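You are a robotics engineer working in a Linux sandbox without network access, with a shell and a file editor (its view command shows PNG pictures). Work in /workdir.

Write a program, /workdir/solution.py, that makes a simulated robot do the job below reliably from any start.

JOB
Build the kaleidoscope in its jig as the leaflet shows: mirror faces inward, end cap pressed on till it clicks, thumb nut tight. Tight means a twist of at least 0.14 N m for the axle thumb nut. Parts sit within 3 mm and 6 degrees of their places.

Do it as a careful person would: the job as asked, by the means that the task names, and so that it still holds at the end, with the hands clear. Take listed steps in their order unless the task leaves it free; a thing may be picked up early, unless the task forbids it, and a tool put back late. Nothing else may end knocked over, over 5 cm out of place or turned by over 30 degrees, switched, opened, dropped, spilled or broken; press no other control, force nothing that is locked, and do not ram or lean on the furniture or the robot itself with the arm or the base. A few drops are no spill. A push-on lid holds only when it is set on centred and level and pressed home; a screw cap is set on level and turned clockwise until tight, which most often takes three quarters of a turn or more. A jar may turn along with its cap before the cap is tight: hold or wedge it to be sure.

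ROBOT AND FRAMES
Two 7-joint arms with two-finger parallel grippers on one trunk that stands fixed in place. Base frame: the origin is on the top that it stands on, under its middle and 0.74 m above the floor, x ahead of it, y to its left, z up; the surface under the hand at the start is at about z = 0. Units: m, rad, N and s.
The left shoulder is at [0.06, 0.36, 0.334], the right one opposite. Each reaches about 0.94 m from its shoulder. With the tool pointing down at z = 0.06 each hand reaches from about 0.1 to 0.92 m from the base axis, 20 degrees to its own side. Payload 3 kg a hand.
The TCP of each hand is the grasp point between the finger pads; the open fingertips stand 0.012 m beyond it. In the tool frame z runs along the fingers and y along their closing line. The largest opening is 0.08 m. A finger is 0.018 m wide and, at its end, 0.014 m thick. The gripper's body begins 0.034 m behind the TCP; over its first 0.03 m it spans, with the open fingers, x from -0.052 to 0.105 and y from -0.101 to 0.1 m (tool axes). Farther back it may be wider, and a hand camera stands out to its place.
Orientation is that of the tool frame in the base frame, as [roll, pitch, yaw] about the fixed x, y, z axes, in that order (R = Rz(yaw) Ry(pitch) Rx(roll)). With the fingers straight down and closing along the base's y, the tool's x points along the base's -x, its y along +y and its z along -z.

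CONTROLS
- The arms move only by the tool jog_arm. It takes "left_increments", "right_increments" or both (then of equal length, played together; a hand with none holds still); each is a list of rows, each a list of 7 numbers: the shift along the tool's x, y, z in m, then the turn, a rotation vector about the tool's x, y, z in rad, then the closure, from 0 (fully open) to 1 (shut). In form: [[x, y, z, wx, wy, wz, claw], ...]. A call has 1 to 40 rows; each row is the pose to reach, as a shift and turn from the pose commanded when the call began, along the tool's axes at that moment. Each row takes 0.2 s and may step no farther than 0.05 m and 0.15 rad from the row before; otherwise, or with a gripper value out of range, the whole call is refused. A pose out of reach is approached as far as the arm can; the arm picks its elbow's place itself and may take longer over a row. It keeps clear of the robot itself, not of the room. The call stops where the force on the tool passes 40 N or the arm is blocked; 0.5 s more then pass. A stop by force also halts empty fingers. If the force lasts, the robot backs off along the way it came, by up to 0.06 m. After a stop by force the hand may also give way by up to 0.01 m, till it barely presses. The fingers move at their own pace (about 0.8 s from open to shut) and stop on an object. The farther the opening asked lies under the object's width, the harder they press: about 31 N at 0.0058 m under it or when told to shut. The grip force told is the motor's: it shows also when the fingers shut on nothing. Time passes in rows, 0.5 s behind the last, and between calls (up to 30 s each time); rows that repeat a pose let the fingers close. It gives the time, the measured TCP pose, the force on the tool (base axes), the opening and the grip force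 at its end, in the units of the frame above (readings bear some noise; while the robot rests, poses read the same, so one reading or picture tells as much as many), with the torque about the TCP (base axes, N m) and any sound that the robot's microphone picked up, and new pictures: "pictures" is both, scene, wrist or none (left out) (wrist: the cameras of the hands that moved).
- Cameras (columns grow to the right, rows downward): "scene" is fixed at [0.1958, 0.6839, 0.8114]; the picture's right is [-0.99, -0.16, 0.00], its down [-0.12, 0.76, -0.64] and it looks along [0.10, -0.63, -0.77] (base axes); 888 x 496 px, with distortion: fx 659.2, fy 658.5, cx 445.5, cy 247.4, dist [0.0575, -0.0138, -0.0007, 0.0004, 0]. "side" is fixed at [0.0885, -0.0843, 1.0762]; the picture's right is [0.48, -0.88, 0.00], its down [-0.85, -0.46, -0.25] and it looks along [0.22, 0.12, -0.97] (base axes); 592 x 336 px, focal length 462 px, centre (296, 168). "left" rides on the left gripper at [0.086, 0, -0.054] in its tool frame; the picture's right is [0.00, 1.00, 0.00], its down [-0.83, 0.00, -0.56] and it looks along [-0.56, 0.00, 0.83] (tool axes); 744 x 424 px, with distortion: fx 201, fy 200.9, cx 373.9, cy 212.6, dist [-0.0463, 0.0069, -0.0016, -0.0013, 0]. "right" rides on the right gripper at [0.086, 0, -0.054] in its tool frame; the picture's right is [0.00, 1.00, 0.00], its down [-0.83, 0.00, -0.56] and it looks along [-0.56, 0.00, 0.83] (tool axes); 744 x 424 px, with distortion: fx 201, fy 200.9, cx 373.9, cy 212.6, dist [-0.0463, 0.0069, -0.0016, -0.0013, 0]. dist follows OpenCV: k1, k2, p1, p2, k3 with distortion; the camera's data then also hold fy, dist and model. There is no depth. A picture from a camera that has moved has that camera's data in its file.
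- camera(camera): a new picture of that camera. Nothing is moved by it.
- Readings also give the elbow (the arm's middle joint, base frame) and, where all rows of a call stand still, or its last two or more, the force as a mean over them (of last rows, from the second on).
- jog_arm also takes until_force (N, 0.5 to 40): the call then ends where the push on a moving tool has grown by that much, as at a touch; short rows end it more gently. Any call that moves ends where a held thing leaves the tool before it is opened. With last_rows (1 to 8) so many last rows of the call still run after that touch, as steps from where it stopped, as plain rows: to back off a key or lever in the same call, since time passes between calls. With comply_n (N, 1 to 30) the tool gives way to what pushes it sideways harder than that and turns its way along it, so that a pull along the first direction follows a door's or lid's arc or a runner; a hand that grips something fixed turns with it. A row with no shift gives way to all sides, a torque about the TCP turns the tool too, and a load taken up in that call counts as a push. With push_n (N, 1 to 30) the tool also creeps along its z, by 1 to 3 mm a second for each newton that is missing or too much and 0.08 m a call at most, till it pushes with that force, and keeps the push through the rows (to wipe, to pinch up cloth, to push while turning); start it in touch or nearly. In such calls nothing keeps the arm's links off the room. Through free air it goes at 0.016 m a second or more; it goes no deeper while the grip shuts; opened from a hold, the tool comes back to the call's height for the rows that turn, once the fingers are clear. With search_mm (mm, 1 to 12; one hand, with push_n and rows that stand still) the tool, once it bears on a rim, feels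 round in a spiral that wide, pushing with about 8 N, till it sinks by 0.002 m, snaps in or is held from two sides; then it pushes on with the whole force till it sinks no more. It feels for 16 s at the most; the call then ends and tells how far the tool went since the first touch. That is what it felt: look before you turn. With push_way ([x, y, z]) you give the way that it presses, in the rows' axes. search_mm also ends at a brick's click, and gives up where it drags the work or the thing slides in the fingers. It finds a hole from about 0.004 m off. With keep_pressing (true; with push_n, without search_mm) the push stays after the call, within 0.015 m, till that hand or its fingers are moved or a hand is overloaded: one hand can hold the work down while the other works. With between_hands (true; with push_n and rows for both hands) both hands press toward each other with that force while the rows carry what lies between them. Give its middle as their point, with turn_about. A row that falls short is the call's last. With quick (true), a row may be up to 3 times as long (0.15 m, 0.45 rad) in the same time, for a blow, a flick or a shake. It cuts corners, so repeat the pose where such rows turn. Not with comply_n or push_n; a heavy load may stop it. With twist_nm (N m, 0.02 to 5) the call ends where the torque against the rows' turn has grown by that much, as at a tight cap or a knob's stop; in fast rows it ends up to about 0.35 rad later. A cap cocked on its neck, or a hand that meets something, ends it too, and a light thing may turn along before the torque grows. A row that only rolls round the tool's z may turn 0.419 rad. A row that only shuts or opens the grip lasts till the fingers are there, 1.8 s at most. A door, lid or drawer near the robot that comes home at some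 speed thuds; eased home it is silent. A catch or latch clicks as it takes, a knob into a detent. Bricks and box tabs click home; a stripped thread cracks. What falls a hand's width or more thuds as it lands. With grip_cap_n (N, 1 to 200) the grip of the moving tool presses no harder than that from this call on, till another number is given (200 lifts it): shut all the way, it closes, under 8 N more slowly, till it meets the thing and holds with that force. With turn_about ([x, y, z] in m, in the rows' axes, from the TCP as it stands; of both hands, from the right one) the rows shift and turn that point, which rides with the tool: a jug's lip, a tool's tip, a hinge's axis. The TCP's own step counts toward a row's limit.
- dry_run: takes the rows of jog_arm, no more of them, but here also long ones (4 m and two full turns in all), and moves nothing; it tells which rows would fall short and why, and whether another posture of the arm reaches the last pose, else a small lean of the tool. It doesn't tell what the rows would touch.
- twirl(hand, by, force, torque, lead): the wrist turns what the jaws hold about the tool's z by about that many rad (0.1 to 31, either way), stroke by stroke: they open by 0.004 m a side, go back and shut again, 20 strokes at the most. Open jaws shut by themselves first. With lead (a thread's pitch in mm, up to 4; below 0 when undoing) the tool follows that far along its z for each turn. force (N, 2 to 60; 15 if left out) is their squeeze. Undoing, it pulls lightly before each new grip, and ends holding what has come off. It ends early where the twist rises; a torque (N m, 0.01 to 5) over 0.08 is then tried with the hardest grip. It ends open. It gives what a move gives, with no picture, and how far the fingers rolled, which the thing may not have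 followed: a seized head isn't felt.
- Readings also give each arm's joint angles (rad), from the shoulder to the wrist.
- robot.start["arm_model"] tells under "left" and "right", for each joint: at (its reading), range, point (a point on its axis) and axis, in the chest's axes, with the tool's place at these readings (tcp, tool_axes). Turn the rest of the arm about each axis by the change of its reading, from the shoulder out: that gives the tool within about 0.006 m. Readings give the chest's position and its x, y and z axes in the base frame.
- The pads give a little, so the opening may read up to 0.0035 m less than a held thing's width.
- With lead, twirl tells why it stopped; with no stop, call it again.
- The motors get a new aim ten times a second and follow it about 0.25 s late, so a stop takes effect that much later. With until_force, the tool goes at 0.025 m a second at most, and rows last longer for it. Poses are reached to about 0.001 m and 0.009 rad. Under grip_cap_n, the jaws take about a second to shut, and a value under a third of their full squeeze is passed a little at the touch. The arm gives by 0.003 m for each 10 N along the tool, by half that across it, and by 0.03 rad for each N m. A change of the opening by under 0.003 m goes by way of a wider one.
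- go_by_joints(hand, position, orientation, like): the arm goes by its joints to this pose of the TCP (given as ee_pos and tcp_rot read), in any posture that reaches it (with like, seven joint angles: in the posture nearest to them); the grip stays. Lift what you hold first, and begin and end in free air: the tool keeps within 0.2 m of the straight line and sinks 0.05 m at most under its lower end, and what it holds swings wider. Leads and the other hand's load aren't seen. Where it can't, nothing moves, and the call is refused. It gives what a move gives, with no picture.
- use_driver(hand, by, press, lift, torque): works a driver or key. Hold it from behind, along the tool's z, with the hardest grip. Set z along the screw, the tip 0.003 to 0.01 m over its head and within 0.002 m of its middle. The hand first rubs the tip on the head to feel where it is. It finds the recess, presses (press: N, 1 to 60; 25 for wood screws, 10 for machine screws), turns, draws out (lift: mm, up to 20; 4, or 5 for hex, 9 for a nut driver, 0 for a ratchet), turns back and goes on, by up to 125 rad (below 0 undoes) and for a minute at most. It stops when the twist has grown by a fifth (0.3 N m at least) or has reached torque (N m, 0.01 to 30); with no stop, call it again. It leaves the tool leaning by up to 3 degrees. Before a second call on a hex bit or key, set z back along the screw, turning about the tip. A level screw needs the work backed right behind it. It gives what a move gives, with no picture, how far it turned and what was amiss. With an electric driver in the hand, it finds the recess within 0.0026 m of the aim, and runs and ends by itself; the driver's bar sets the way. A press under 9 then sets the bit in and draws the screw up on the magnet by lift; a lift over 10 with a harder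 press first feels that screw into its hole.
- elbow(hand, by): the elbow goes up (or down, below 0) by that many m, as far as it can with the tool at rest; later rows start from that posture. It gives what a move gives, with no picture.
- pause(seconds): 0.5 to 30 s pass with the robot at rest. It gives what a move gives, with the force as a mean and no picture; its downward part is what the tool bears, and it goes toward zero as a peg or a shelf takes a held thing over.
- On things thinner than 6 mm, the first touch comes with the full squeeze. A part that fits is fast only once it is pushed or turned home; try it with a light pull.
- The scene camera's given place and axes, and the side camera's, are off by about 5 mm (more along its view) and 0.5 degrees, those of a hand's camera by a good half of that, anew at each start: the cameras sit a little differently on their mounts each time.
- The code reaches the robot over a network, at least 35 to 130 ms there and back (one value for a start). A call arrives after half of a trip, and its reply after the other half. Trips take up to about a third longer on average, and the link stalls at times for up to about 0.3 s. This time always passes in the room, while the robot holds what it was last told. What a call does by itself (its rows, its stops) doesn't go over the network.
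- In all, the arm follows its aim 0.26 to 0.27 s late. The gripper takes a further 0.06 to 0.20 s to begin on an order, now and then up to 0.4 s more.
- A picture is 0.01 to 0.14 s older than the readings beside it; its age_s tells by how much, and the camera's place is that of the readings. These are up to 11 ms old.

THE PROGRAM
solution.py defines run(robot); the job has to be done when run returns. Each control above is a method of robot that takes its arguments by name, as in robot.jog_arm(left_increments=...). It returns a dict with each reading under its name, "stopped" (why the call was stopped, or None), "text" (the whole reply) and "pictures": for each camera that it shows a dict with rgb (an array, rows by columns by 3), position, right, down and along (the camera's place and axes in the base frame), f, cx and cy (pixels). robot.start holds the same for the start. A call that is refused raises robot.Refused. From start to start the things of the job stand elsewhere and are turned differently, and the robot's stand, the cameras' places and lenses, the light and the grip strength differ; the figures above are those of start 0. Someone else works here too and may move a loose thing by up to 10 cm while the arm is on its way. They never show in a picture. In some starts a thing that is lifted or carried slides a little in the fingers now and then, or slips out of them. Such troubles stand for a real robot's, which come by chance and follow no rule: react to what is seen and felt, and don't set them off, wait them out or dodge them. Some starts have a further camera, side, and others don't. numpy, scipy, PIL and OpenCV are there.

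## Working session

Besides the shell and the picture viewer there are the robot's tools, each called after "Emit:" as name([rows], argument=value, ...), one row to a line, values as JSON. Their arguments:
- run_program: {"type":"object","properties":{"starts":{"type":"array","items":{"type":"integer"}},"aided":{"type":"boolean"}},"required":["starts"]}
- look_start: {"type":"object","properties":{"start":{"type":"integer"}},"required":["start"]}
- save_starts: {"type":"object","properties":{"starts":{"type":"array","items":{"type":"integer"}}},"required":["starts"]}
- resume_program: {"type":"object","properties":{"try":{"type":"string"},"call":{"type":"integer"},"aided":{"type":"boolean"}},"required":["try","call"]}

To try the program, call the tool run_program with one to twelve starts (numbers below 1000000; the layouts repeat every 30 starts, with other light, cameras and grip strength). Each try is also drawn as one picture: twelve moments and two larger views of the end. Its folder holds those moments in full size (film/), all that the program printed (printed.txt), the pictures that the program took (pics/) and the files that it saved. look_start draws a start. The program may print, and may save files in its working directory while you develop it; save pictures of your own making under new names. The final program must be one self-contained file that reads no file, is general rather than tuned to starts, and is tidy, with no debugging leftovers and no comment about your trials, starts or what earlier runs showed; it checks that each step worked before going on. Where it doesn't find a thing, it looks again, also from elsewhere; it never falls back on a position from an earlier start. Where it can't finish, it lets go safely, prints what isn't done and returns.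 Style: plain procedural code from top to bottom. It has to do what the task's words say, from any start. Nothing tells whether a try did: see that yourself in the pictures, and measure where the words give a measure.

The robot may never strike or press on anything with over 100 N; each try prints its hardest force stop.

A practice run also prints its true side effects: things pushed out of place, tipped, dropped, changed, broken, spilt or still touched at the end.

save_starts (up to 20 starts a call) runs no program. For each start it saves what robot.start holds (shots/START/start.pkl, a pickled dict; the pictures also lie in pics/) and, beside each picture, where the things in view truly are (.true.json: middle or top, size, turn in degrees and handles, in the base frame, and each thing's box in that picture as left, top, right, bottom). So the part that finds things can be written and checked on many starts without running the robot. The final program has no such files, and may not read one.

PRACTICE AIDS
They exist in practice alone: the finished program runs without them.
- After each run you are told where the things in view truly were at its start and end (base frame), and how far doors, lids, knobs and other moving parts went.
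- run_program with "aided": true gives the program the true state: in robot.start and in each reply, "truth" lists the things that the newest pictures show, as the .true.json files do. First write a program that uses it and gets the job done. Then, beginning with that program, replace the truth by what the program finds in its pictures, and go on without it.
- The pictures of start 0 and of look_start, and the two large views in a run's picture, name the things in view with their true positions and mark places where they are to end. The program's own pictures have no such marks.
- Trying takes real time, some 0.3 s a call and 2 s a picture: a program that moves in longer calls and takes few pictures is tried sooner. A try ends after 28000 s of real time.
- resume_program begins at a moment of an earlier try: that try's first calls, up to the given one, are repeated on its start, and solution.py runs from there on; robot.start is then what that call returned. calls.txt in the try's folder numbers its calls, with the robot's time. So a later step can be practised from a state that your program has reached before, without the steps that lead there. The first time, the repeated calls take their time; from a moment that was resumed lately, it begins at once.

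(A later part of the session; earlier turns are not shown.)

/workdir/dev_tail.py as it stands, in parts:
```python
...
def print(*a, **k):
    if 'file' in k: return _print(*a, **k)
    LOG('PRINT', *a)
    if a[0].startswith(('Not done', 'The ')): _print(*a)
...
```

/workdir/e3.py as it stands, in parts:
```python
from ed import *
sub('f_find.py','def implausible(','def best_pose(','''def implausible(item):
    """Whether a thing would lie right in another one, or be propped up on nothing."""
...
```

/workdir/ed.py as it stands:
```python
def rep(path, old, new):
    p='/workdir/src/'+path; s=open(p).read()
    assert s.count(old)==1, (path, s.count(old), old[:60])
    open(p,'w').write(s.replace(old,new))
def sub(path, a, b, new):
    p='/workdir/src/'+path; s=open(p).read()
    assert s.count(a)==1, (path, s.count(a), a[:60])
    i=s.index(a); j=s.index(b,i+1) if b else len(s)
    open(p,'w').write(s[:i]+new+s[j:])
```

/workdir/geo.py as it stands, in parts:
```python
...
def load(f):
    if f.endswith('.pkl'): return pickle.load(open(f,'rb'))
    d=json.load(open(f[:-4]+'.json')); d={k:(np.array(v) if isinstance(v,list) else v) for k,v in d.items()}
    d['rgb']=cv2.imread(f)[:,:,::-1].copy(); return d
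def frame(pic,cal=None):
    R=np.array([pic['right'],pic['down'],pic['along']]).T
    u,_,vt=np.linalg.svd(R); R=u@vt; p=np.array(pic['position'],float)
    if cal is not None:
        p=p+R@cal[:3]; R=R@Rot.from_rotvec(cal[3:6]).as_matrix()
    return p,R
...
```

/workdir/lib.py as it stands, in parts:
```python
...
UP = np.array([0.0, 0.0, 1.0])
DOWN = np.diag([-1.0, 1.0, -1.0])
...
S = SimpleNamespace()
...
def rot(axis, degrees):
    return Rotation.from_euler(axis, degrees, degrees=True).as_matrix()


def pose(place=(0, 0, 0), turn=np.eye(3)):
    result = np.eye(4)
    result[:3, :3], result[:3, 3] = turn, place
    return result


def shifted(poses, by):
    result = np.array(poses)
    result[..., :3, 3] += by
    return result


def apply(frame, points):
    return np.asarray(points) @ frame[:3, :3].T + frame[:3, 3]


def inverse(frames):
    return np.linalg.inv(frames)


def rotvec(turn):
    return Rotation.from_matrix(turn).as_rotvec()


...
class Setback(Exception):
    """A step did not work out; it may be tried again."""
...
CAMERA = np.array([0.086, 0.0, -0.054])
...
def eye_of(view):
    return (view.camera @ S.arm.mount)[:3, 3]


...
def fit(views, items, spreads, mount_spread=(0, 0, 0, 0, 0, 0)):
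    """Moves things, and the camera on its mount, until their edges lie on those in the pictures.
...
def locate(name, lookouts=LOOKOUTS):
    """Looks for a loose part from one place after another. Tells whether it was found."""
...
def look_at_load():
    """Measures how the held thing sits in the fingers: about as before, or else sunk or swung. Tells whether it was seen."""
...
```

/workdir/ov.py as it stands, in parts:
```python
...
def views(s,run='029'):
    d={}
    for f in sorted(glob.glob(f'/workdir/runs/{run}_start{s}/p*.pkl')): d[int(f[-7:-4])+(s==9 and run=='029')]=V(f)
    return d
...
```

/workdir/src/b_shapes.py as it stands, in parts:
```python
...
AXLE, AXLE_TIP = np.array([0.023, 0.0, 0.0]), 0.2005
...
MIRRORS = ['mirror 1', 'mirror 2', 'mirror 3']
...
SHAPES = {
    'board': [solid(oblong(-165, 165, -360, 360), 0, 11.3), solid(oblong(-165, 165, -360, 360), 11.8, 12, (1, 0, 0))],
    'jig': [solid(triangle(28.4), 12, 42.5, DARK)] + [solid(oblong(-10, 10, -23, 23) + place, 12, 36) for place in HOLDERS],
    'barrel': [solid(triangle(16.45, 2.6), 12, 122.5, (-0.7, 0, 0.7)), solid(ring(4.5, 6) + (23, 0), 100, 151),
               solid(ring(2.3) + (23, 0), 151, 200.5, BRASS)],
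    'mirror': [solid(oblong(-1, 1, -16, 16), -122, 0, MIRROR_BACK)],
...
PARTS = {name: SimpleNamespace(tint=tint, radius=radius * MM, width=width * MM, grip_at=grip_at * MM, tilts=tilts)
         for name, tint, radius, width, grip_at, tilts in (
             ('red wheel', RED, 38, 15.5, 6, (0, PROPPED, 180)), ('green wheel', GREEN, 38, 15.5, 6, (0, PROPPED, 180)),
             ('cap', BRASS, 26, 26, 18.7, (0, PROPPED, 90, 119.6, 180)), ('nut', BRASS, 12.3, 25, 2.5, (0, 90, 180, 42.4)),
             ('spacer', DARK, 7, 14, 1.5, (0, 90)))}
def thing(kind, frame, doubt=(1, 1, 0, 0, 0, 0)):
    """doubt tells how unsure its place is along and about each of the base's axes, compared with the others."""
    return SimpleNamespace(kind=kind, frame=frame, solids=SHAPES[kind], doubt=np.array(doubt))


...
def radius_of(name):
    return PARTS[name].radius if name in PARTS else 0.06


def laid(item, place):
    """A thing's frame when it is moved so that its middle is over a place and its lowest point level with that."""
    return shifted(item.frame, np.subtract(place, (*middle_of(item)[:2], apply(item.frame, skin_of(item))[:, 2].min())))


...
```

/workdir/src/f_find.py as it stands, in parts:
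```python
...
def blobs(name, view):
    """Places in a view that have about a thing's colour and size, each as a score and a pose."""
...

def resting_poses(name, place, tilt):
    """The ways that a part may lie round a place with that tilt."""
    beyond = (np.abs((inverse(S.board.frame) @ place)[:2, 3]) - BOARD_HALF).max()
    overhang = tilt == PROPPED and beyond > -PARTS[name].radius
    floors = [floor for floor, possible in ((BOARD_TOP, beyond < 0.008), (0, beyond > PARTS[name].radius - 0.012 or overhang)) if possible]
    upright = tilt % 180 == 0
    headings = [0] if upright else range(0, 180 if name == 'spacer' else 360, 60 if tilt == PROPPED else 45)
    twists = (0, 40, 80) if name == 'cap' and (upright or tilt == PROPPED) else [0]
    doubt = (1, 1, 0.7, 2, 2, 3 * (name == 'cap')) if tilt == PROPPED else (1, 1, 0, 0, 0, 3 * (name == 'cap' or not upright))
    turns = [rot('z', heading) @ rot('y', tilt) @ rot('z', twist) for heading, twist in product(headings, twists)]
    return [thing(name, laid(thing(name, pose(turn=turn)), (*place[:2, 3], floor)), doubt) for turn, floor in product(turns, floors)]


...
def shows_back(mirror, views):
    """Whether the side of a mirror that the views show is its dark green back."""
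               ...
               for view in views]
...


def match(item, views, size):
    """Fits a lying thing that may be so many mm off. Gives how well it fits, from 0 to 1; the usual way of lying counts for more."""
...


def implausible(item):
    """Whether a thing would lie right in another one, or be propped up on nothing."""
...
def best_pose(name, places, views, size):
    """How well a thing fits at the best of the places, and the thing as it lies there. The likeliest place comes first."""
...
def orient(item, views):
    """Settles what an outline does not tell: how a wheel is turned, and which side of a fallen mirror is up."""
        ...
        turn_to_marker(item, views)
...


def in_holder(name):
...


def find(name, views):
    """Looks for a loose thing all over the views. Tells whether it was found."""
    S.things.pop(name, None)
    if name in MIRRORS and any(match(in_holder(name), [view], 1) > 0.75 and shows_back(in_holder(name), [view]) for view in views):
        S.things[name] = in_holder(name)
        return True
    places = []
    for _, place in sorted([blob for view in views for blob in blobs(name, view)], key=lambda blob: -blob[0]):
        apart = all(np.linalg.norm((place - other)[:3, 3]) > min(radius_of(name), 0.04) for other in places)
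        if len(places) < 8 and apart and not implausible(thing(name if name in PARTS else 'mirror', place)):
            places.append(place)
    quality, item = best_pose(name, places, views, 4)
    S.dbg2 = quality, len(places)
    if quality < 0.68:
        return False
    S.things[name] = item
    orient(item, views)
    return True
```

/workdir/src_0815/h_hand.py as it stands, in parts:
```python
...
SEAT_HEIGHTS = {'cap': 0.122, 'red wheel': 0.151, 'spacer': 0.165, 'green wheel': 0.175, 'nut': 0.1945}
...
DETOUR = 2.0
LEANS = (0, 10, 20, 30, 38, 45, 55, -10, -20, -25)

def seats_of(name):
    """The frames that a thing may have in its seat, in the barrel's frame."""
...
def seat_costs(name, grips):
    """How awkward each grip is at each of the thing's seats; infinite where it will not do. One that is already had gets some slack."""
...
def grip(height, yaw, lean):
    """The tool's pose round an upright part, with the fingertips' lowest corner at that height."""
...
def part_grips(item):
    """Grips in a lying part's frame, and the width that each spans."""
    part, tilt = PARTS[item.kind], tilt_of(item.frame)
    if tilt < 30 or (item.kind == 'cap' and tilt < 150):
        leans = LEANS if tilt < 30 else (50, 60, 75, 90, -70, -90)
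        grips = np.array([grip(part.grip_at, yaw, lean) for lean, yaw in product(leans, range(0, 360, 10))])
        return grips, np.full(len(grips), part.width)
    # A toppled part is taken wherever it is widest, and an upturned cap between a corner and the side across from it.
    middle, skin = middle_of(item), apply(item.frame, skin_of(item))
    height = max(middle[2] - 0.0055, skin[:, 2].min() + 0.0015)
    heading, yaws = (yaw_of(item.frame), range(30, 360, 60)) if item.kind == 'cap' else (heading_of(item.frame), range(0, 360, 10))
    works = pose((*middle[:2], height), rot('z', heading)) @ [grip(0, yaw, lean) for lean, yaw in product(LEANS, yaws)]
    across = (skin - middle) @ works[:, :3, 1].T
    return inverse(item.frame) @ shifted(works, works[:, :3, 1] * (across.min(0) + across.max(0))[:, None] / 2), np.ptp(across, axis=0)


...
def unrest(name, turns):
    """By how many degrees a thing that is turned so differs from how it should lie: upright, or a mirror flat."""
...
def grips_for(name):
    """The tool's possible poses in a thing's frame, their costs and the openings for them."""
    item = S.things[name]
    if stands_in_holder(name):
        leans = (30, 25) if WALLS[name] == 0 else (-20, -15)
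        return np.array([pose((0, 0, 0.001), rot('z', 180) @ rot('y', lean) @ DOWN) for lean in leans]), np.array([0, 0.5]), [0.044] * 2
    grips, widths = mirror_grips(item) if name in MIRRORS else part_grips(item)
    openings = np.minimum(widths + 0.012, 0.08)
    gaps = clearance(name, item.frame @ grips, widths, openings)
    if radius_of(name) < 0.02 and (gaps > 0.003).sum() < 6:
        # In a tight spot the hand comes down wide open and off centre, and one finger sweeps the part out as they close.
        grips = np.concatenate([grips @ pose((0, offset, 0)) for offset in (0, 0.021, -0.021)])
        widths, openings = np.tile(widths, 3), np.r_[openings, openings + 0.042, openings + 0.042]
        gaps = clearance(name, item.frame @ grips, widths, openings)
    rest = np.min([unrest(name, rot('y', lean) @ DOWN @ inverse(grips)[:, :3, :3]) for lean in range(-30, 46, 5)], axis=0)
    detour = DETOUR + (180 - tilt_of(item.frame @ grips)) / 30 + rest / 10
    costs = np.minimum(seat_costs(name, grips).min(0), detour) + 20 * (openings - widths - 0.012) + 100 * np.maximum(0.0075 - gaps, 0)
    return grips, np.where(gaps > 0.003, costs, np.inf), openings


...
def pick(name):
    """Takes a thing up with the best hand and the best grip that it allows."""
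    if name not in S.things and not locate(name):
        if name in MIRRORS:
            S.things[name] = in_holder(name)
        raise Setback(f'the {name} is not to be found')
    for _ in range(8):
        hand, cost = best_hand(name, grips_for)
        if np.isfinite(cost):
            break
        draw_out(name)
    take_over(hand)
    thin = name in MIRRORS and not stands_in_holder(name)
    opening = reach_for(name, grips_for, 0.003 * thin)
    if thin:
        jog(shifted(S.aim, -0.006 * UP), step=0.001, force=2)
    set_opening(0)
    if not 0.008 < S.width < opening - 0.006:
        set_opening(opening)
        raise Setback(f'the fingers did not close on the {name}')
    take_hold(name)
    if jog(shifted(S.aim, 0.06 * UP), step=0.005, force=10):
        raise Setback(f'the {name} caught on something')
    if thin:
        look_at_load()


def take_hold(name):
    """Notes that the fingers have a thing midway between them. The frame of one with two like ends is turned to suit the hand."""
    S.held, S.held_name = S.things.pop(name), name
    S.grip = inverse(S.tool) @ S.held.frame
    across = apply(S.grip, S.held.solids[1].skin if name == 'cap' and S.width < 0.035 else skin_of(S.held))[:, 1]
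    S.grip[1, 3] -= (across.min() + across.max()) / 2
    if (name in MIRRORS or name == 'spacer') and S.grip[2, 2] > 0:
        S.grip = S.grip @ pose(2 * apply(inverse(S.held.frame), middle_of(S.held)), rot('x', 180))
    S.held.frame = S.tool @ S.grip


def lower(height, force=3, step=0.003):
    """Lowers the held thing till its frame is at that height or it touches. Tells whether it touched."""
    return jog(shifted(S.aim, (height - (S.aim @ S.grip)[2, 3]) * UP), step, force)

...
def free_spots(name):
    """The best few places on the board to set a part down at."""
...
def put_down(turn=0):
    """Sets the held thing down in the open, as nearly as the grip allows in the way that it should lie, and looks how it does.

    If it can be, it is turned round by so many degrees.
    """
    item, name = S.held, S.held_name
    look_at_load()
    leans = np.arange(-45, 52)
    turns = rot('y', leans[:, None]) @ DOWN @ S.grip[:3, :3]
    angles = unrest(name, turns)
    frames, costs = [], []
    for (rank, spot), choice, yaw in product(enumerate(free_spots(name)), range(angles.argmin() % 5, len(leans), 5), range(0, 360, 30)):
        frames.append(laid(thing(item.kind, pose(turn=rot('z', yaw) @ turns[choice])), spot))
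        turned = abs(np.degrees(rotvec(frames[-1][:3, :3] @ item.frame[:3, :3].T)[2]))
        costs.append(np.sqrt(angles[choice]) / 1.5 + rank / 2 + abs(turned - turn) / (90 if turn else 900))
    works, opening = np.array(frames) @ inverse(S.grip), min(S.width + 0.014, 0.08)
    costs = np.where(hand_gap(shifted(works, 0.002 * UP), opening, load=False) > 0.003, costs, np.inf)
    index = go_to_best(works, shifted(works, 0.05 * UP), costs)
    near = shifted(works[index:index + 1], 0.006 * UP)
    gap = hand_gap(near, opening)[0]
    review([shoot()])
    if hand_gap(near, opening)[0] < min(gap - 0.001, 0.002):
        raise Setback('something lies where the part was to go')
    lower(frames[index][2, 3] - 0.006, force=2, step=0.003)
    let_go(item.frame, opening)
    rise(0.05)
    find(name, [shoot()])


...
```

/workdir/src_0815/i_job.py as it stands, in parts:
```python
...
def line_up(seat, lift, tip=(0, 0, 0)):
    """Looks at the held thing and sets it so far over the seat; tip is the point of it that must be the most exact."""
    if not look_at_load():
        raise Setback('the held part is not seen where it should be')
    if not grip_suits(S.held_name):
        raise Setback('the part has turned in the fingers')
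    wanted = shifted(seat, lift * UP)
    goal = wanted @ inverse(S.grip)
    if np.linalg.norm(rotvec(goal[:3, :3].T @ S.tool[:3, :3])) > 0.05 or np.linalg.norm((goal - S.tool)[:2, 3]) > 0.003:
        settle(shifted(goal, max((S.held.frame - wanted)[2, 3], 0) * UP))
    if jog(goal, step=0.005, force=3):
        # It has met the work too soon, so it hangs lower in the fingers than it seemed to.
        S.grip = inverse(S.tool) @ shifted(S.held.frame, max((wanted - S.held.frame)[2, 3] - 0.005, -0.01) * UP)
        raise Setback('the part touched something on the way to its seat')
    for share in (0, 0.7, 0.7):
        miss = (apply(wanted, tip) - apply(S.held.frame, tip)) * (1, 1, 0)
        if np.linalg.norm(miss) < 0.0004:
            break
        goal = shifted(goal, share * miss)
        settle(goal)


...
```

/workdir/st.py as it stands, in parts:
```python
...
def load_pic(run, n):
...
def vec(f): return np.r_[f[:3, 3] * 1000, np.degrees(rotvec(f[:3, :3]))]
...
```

View /workdir/v/a.png

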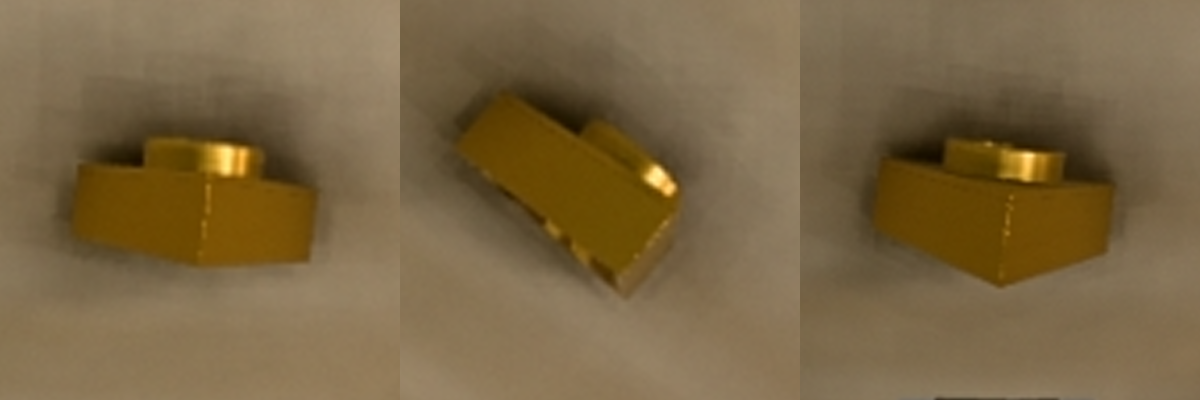

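```bash
cd /workdir && cat > e4.py <<'E'
from ed import *
rep('h_hand.py',"(50, 60, 75, 90, -70, -90)","(50, 60, 75, 90, -70, -80, -90)")
rep('h_hand.py',"LEANS = (0, 10, 20, 30, 38, 45, 55, -10, -20, -25)","LEANS = (0, 10, 20, 30, 38, 45, 55, -10, -20, -25, -30)")
rep('h_hand.py',"pose((0, 0, 0.001), rot('z', 180) @ rot('y', lean) @ DOWN)","pose((0, 0, -0.002), rot('z', 180) @ rot('y', lean) @ DOWN)")
rep('h_hand.py',"""    openings = np.minimum(widths + 0.012, 0.08)
    gaps =""","""    openings = np.minimum(widths + 0.012, 0.08)
    if name in PARTS and item.frame[2, 3] > 0.1:
        return grips, seat_costs(name, grips)[0], openings
    gaps =""")
rep('h_hand.py',"""        raise Setback(f'the {name} is not to be found')
    for _ in range(8):""","""        raise Setback(f'the {name} is not to be found')
    if name in S.seated:
        raise Setback(f'the {name} has slid down its groove by itself')
    for _ in range(8):""")
rep('h_hand.py',"S.width < opening - 0.006:","S.width < opening - 0.003:")
rep('h_hand.py',"""    S.held.frame = S.tool @ S.grip


def lower""","""    S.held.frame = S.tool @ S.grip
    if name in MIRRORS and apply(inverse(S.grip), CAMERA)[0] > 0:
        S.held = thing('mirror', S.held.frame)


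def lower""")
sub('h_hand.py','    If it can be, it is turned round by so many degrees.',"    works, opening = np.array(frames)",'''    If it can be, it is turned round by so many degrees. One that is to tip over may be let go just above the board, where the hand can lean further.
    """
    item, name = S.held, S.held_name
    look_at_load()
    leans = np.arange(-50, 81)
    turns = rot('y', leans[:, None]) @ DOWN @ S.grip[:3, :3]
    angles = unrest(name, turns)
    choices = [choice for choice in range(angles.argmin() % 5, len(leans), 5) if angles[choice] < angles.min() + 70]
    frames, costs = [], []
    for (rank, spot), choice, yaw, lift in product(enumerate(free_spots(name)), choices, range(0, 360, 30), (0, 0.012)):
        if not lift or angles[choice] > 30:
            frames.append(laid(thing(item.kind, pose(turn=rot('z', yaw) @ turns[choice])), spot + lift * UP))
            turned = abs(np.degrees(rotvec(frames[-1][:3, :3] @ item.frame[:3, :3].T)[2]))
            costs.append(max(np.sqrt(angles[choice]) / 1.5, angles[choice] / 10) + 25 * lift + rank / 2 + abs(turned - turn) / (90 if turn else 900))
''')
sub('f_find.py','def find(name, views):',"    places = []",'''def on_barrel(name):
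    """The ways that a part may have come down in its seat or on the way there."""
    seat = S.things['barrel'].frame @ seats_of(name)[0]
    lifts = np.arange(0, (0.139 if name == 'cap' else AXLE_TIP + 0.002) - seat[2, 3], 0.005)
    return [thing(name, shifted(seat, lift * UP), (0.3, 0.3, 1, 0.7, 0.7, name == 'cap')) for lift in lifts]


def stands_at(frame, views):
    """Whether one of the views shows the back of a mirror that stands so."""
    return any(match(thing('mirror', frame, (1, 1, 0.1, 0.3, 0.5, 0.7)), [view], 1) > 0.75 and shows_back(thing('mirror', frame), [view])
               for view in views)


def find(name, views):
    """Looks for a loose thing all over the views, and for the next one to be fitted on the barrel too. Tells whether it was found."""
    S.things.pop(name, None)
    is_next = name == [*MIRRORS, *SEAT_HEIGHTS, None][len(S.seated)]
    if name in MIRRORS:
        seat = S.things['barrel'].frame @ seats_of(name)[0]
        if stands_at(in_holder(name).frame, views):
            S.things[name] = in_holder(name)
            return True
        if is_next and stands_at(seat, views):
            S.things[name] = thing('mirror', seat)
            S.seated.append(name)
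            return True
''')
rep('f_find.py',"""    S.dbg2 = quality, len(places)
""","""    for other in on_barrel(name) if is_next and name in PARTS else ():
        quality, item = max((quality, item), (match(other, views, 2) + 0.03, other), key=lambda found: found[0])
    S.dbg2 = quality, len(places)
""")
rep('i_job.py',"""        # It has met the work too soon, so it hangs lower in the fingers than it seemed to.
        S.grip = inverse(S.tool) @ shifted(S.held.frame, max((wanted - S.held.frame)[2, 3] - 0.005, -0.01) * UP)
        raise""","""        if S.held_name in PARTS:
            # It has met the work too soon, so it hangs lower in the fingers than it seemed to.
            S.grip = inverse(S.tool) @ shifted(S.held.frame, max((wanted - S.held.frame)[2, 3] - 0.005, -0.01) * UP)
        raise""")
E
python e4.py && ./build.sh && cat > t12.py <<'E'
# seat hypotheses on pictures from locate(): true and false cases
from st import *
import re,glob
from multiprocessing import Pool
D=[]
for f in sorted(glob.glob('runs/0[45]*/log.txt')):
    run=f[5:-8]; txt=open(f).read(); seen=Counter()
    for m in re.finditer(r'> locate ([a-z 123]+)\n(.*?)(?=\n>|\nPRINT|\Z)',txt,re.S):
        ns=[int(x) for x in re.findall(r'PIC (\d+)',m.group(2))]
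        seen[m.group(1)]+=1
        if seen[m.group(1)]<=1 and ns: D.append((run,m.group(1),ns[:6]))
def one(o):
    run,name,ns=o; out=[]; views=[]; T=None
    for n in ns:
        v,p=load_pic(run,n); views=views[-2:]+[v]; S.things.pop(name,None); S.things.pop('unseen',None)
        for t in p['truth'] or []:
            if name.split()[0] in t['name'] and name in PARTS: T=(round(t['foot_top_z'][0]*1000),t['tilt'])
        if name in MIRRORS:
            seat=S.things['barrel'].frame@seats_of(name)[0]
            out.append('%.2f%s'%(match(thing('mirror',seat,(1,1,.1,.3,.5,.7)),[v],1),'B'*bool(shows_back(thing('mirror',seat),[v]))))
        else:
            its=on_barrel(name); q=[match(i,views,2) for i in its]; k=np.argmax(q); out.append('%.2f@%.0f'%(q[k],its[k].frame[2,3]*1000))
    return run[:3]+run[9:],name,T,' '.join(out)
with Pool(2) as P:
    for r in P.map(one,D): print(*r)
E
time python t12.py
```

```text
04033 spacer (0, 0) 0.00@165
04045 cap (12, 0) 0.00@122 0.65@128 0.65@125
04045 red wheel (12, 0) 0.00@151 0.13@190 0.10@155
04058 cap (12, 180) 0.00@122 0.00@122 0.00@122
04062 cap (12, 0) 0.00@122 0.00@122 0.00@122
04062 nut (12, 0) 0.00@194 0.30@193
0430 mirror 1 None 0.00 0.00 0.00
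0430 mirror 2 None 0.00 0.88B 0.27 0.11B 0.09B
0430 mirror 3 None 0.00
0431 mirror 1 None 0.00 0.00 0.00 0.01
0431 mirror 2 None 0.00 0.89B 0.17
0431 mirror 3 None 0.00 0.89 0.17 0.00
04310 mirror 1 None 0.00 0.00 0.28 0.64 0.38 0.00
04310 mirror 2 None 0.00 0.53B 0.33 0.86B 0.85B 0.00
04310 mirror 3 None 0.00 0.89 0.00 0.00 0.00 0.00
04311 mirror 1 None 0.00 0.00 0.22
04311 mirror 2 None 0.00 0.70B
04311 mirror 3 None 0.00 0.89
04312 mirror 1 None 0.00 0.00 0.14
04312 mirror 2 None 0.00 0.80B 0.00 0.00
04312 mirror 3 None 0.00 0.89 0.19 0.00
04313 mirror 1 None 0.00 0.00 0.00 0.54B 0.18 0.00
04313 mirror 2 None 0.00 0.89B 0.26 0.62B 0.83B 0.18
04313 mirror 3 None 0.00 0.00 0.00
0432 mirror 1 None 0.00 0.00 0.11 0.66 0.39 0.00
0432 mirror 2 None 0.00 0.46B 0.05B 0.38 0.85B 0.52
0432 mirror 3 None 0.00 0.89 0.07
0434 mirror 1 None 0.00 0.00
0434 mirror 2 None 0.00 0.83B
0434 mirror 3 None 0.00 0.89 0.08 0.46B 0.19 0.00
0435 mirror 1 None 0.00 0.00
0435 mirror 2 None 0.00 0.60B
0435 mirror 3 None 0.00 0.89 0.00 0.00 0.00 0.00
0436 mirror 1 None 0.00 0.00 0.20 0.31
0436 mirror 2 None 0.00 0.49B 0.30 0.00 0.00 0.00
0436 mirror 3 None 0.00 0.89 0.34 0.21 0.85 0.00
0437 mirror 1 None 0.00 0.00 0.00 0.00
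0437 mirror 2 None 0.00 0.60B 0.00 0.07B
0437 mirror 3 None 0.00 0.89 0.17 0.85 0.86
0438 mirror 1 None 0.00 0.13 0.08 0.00 0.15
0438 mirror 2 None 0.00 0.62B
0438 mirror 3 None 0.00 0.63
04445 nut (-3, 90) 0.00@194
04615 nut (-3, 90) 0.00@194
04645 nut (12, 0) 0.00@194 0.30@191 0.15@194 0.15@194 0.03@200 0.00@194
04745 nut (-5, 90) 0.00@194
050100 cap (122, 0) 0.00@122 0.86@136 0.86@123 0.90@123 0.95@123 0.95@123
050100 red wheel (151, 0) 0.00@151 0.92@152 0.91@151 0.94@151 0.97@152 0.98@151
050100 spacer (12, 0) 0.00@165 0.69@165 0.62@165 0.62@165 0.53@166 0.00@165
050100 green wheel (175, 0) 0.00@175 0.92@175 0.90@176 0.88@175 0.91@175 0.92@175
050100 nut (12, 180) 0.00@194 0.17@197
050101 cap (12, 0) 0.00@122 0.53@138 0.55@139 0.55@139 0.08@132
050101 red wheel (-6, 23) 0.00@151 0.00@151 0.00@151
050101 spacer (12, 0) 0.00@165 0.00@165 0.25@165 0.25@165
050101 green wheel (12, 0) 0.00@175 0.09@194 0.09@194 0.09@194 0.00@175
050101 nut (12, 0) 0.00@194 0.00@194 0.00@194 0.00@194
050102 cap (123, 0) 0.00@122 0.88@127 0.87@124 0.89@124 0.89@124 0.89@124
050102 red wheel (12, 180) 0.00@151 0.00@151
050102 spacer (12, 180) 0.00@165 0.00@165 0.00@165 0.00@165
050102 green wheel (12, 180) 0.00@175 0.16@195
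050102 nut (12, 180) 0.00@194 0.81@195 0.81@195 0.81@195
050103 cap (122, 0) 0.00@122 0.91@123 0.94@122 0.93@122 0.87@122 0.89@124
050103 red wheel (12, 0) 0.00@151 0.00@151 0.00@151 0.00@151
050103 spacer (9, 90) 0.00@165 0.00@165 0.00@165
050103 green wheel (175, 0) 0.00@175 0.83@177 0.81@176 0.80@176 0.85@175 0.86@175
050103 nut (12, 0) 0.00@194 0.00@194 0.00@194 0.00@194
050104 cap (122, 0) 0.00@122 0.78@120 0.82@123 0.84@123 0.93@123 0.93@123
050104 green wheel (12, 0) 0.00@175
050104 red wheel (12, 180) 0.00@151 0.13@187
050104 spacer (187, 1) 0.00@165 0.93@181 0.95@188 0.96@188 0.97@188 0.95@188
050104 nut (12, 0) 0.00@194 0.23@204 0.18@202 0.18@202 0.07@200 0.00@194
050106 cap (12, 0) 0.00@122 0.47@124 0.39@126 0.36@126
050106 red wheel (12, 0) 0.00@151 0.08@155 0.08@155 0.08@155 0.00@151
050106 spacer (165, 0) 0.00@165
050106 green wheel (12, 0) 0.00@175 0.00@175 0.00@175 0.00@175
050106 nut (12, 0) 0.00@194 0.19@194 0.21@198 0.21@198 0.23@199 0.00@194
050107 cap (12, 0) 0.00@122 0.46@143 0.38@135 0.38@135 0.47@134 0.00@122
050107 red wheel (12, 0) 0.00@151 0.00@151 0.00@151 0.00@151
050107 spacer (12, 0) 0.00@165
050107 green wheel (12, 0) 0.00@175 0.00@175 0.00@175 0.00@175
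050107 nut (12, 0) 0.00@194 0.14@198 0.14@198 0.14@198
050108 cap (12, 180) 0.00@122 0.54@137 0.54@128 0.54@128 0.56@126
050108 red wheel (12, 0) 0.00@151 0.00@151 0.00@151 0.00@151
050108 spacer (12, 0) 0.00@165 0.00@165 0.00@165 0.00@165
050108 green wheel (12, 0) 0.00@175 0.13@168 0.12@175 0.12@175 0.19@186 0.00@175
050108 nut (12, 0) 0.00@194 0.14@193 0.14@193 0.14@193 0.00@194
050109 cap (123, 0) 0.00@122 0.91@134 0.93@125 0.92@124 0.95@124 0.96@124
050109 red wheel (12, 0) 0.00@151 0.12@190 0.12@190 0.12@190 0.00@151
050109 spacer (12, 0) 0.00@165
050109 green wheel (12, 0) 0.00@175 0.00@175 0.00@175 0.00@175
050109 nut (12, 0) 0.00@194 0.00@194 0.00@194
050110 cap (12, 0) 0.00@122 0.00@122 0.00@122
050110 red wheel (151, 0) 0.00@151 0.95@152 0.92@152 0.94@152 0.96@152 0.95@152
050110 spacer (12, 0) 0.00@165 0.00@165 0.00@165 0.00@165
050110 green wheel (187, 0) 0.00@175 0.90@187 0.85@189 0.85@188 0.88@189 0.89@188
050110 nut (12, 180) 0.00@194 0.00@194 0.00@194
050111 cap (12, 0) 0.00@122 0.37@133 0.40@128 0.36@133 0.44@119 0.36@118
050111 nut (12, 0) 0.00@194
050111 red wheel (12, 0) 0.00@151 0.00@151 0.00@151
050111 spacer (165, 0) 0.00@165 0.90@169 0.92@165 0.94@165
050111 green wheel (175, 0) 0.00@175 0.90@176 0.90@176 0.89@176 0.91@175 0.91@175
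050112 cap (12, 0) 0.00@122 0.47@129 0.53@128 0.47@128 0.54@130
050112 red wheel (151, 0) 0.00@151 0.96@152 0.97@151 0.96@151 0.97@152 0.97@152
050112 spacer (165, 0) 0.00@165
050112 green wheel (12, 0) 0.00@175 0.18@166 0.18@166 0.18@166 0.00@175
050112 nut (12, 0) 0.00@194
real	0m43.931s
user	1m25.903s
sys	0m0.670s
```

```bash
cd /workdir && cat > e5.py <<'E'
from ed import *
sub('f_find.py','def stands_at(',"    places = []",'''def find(name, views):
    """Looks for a loose thing all over the views, and for the next part to be fitted on the barrel too. Tells whether it was found."""
    S.things.pop(name, None)
    if name in MIRRORS and any(match(in_holder(name), [view], 1) > 0.75 and shows_back(in_holder(name), [view]) for view in views):
        S.things[name] = in_holder(name)
        return True
    quality = 0
    if name in PARTS and len(S.seated) == len(MIRRORS) + list(SEAT_HEIGHTS).index(name):
        quality, item = max([(match(item, views, 2), item) for item in on_barrel(name)], key=lambda found: found[0])
    if quality < 0.76:
        quality, item = best_pose(name, likely_places(name, views), views, 4)
    S.dbg2 = quality, 0
    if quality < 0.68:
        return False
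    S.things[name] = item
    orient(item, views)
    return True
@@@''')
s=open('src/f_find.py').read(); s=s[:s.index('@@@')]
s=s.replace('def resting_poses(','''def likely_places(name, views):
    """The best few blobs that lie apart from one another and from the other things."""
    places = []
    for _, place in sorted([blob for view in views for blob in blobs(name, view)], key=lambda blob: -blob[0]):
        apart = all(np.linalg.norm((place - other)[:3, 3]) > min(radius_of(name), 0.04) for other in places)
        if len(places) < 8 and apart and not implausible(thing(name if name in PARTS else 'mirror', place)):
            places.append(place)
    return places


def resting_poses(''')
open('src/f_find.py','w').write(s)
rep('h_hand.py',"""    if name in S.seated:
        raise Setback(f'the {name} has slid down its groove by itself')
""","")
E
python e5.py && ./build.sh && tail -32 src/f_find.py && cat > m9.py <<'E'
from st import *
D=pickle.load(open('m5.pkl','rb')); R={}
for run,n,name in D:
    v,p=load_pic(run,n); it=S.things[name]; it.solids=SHAPES['mirror']; it.kind='mirror'; f=it.frame
    back=apply(inverse(f),eye_of(v))[0]>0
    s,c=fit([v],[it],[(1.5,1.5,.3,0,0,3)]); d=vec(inverse(f)@it.frame)
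    R.setdefault(name,[]).append('%s%s %.2f/%d x%.1f t%.0f'%(run[1:3]+'_'+run[9:],'' if back else 'F',s,c,d[0],d[5]))
for k,v in R.items(): print(k,' | '.join(v))
E
python m9.py
```

```text
        item.frame = item.frame @ pose(turn=rot('z', 180))


def in_holder(name):
    place = np.multiply(HOLDERS[MIRRORS.index(name)], MM)
    return thing('mirror', S.board.frame @ pose((*place, 0.1382)), (1, 1, 0.1, 0.3, 0.5, 0.7))


def on_barrel(name):
    """The ways that a part may have come down in its seat or on the way there."""
    seat = S.things['barrel'].frame @ seats_of(name)[0]
    lifts = np.arange(0, (0.139 if name == 'cap' else AXLE_TIP + 0.002) - seat[2, 3], 0.005)
    return [thing(name, shifted(seat, lift * UP), (0.3, 0.3, 1, 0.7, 0.7, name == 'cap')) for lift in lifts]


def find(name, views):
    """Looks for a loose thing all over the views, and for the next part to be fitted on the barrel too. Tells whether it was found."""
    S.things.pop(name, None)
    if name in MIRRORS and any(match(in_holder(name), [view], 1) > 0.75 and shows_back(in_holder(name), [view]) for view in views):
        S.things[name] = in_holder(name)
        return True
    quality = 0
    if name in PARTS and len(S.seated) == len(MIRRORS) + list(SEAT_HEIGHTS).index(name):
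        quality, item = max([(match(item, views, 2), item) for item in on_barrel(name)], key=lambda found: found[0])
    if quality < 0.76:
        quality, item = best_pose(name, likely_places(name, views), views, 4)
    S.dbg2 = quality, 0
    if quality < 0.68:
        return False
    S.things[name] = item
    orient(item, views)
    return True
mirror 1 40_33 1.00/18 x-0.2 t-2 | 40_41 0.89/20 x-0.1 t1 | 40_45 1.00/18 x1.3 t0 | 40_48 1.00/18 x0.6 t-2 | 40_56 0.99/17 x1.3 t-3 | 40_58 1.00/17 x1.0 t-5 | 40_60 1.00/17 x0.2 t-2 | 40_62 0.96/17 x-0.5 t-1 | 40_66 1.00/18 x0.5 t-2 | 40_69 0.98/18 x-0.2 t1 | 40_70 0.94/18 x0.2 t-2 | 40_72 0.94/17 x-0.7 t3 | 43_0 1.00/38 x0.6 t0 | 43_10 0.94/18 x1.3 t-4 | 43_12F 0.46/44 x1.1 t-1 | 43_8 1.00/36 x1.2 t-1 | 50_100 0.99/18 x0.9 t-1 | 50_101 0.92/17 x1.2 t-2 | 50_102 0.89/18 x1.0 t-3 | 50_103 1.00/17 x-0.3 t-2 | 50_104 0.84/17 x-0.7 t4 | 50_106 0.92/19 x0.2 t-0 | 50_107 0.93/18 x0.2 t-2 | 50_108 0.97/17 x0.2 t2 | 50_109 0.94/17 x0.6 t-3 | 50_110 0.94/17 x1.1 t-2 | 50_111 0.87/17 x1.1 t1 | 50_112 0.95/20 x0.5 t-4
mirror 2 40_33 0.95/37 x0.8 t-0 | 40_41 0.83/41 x1.2 t-1 | 40_45 0.84/36 x0.1 t-1 | 40_48 0.96/40 x0.5 t-0 | 40_56 0.91/38 x0.5 t-1 | 40_58 0.82/40 x0.1 t-1 | 40_60 0.90/37 x0.7 t-0 | 40_62 0.92/37 x0.3 t-0 | 40_66 0.95/40 x0.4 t1 | 40_69 0.91/37 x0.4 t1 | 40_70 0.82/37 x1.0 t-2 | 40_72 0.90/37 x0.1 t0 | 43_0 0.96/50 x-1.2 t3 | 43_12 0.88/36 x0.6 t0 | 43_2 0.89/44 x0.7 t1 | 43_6 1.00/49 x-0.3 t-0 | 43_7 1.00/45 x-1.8 t-0 | 50_100 0.94/40 x0.8 t-1 | 50_101 0.90/37 x0.1 t1 | 50_102 0.93/37 x1.4 t0 | 50_103 0.76/37 x1.3 t-2 | 50_104 0.91/37 x0.5 t-1 | 50_106 0.91/38 x0.8 t-1 | 50_107 0.95/40 x1.1 t1 | 50_108 0.94/37 x-0.1 t-0 | 50_109 0.92/36 x0.7 t-1 | 50_110 0.91/37 x1.6 t0 | 50_111 0.92/38 x0.9 t-1 | 50_112 0.78/41 x1.5 t0
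mirror 3 40_33 0.79/37 x-0.4 t-0 | 40_41 0.75/41 x0.2 t-2 | 40_45 0.89/36 x-0.3 t-1 | 40_48 0.94/40 x-0.1 t0 | 40_56 0.83/37 x-0.8 t-2 | 40_58 0.99/40 x1.6 t-0 | 40_60 0.94/37 x-0.2 t1 | 40_62 0.84/37 x0.7 t-0 | 40_66 0.83/40 x-0.2 t-0 | 40_69 0.94/37 x0.1 t0 | 40_70 0.80/40 x1.0 t-1 | 40_72 0.99/37 x0.3 t-0 | 43_10F 0.37/29 x-0.7 t0 | 43_12 0.88/43 x0.2 t-1 | 43_2 0.99/49 x0.4 t4 | 43_4 1.00/49 x1.2 t-1 | 43_5F 0.71/36 x-2.3 t-0 | 50_100 0.85/40 x0.6 t0 | 50_101 0.98/39 x0.6 t-0 | 50_102 0.85/37 x0.5 t1 | 50_103 0.89/37 x0.9 t-2 | 50_104 0.70/48 x2.3 t-0 | 50_106 0.97/41 x-0.3 t-0 | 50_107 0.64/37 x-0.6 t-3 | 50_108 1.00/37 x-0.3 t0 | 50_109 0.88/37 x0.4 t0 | 50_110 0.99/36 x1.4 t-0 | 50_111 0.76/45 x0.1 t-0 | 50_112 0.97/41 x-0.6 t1
```

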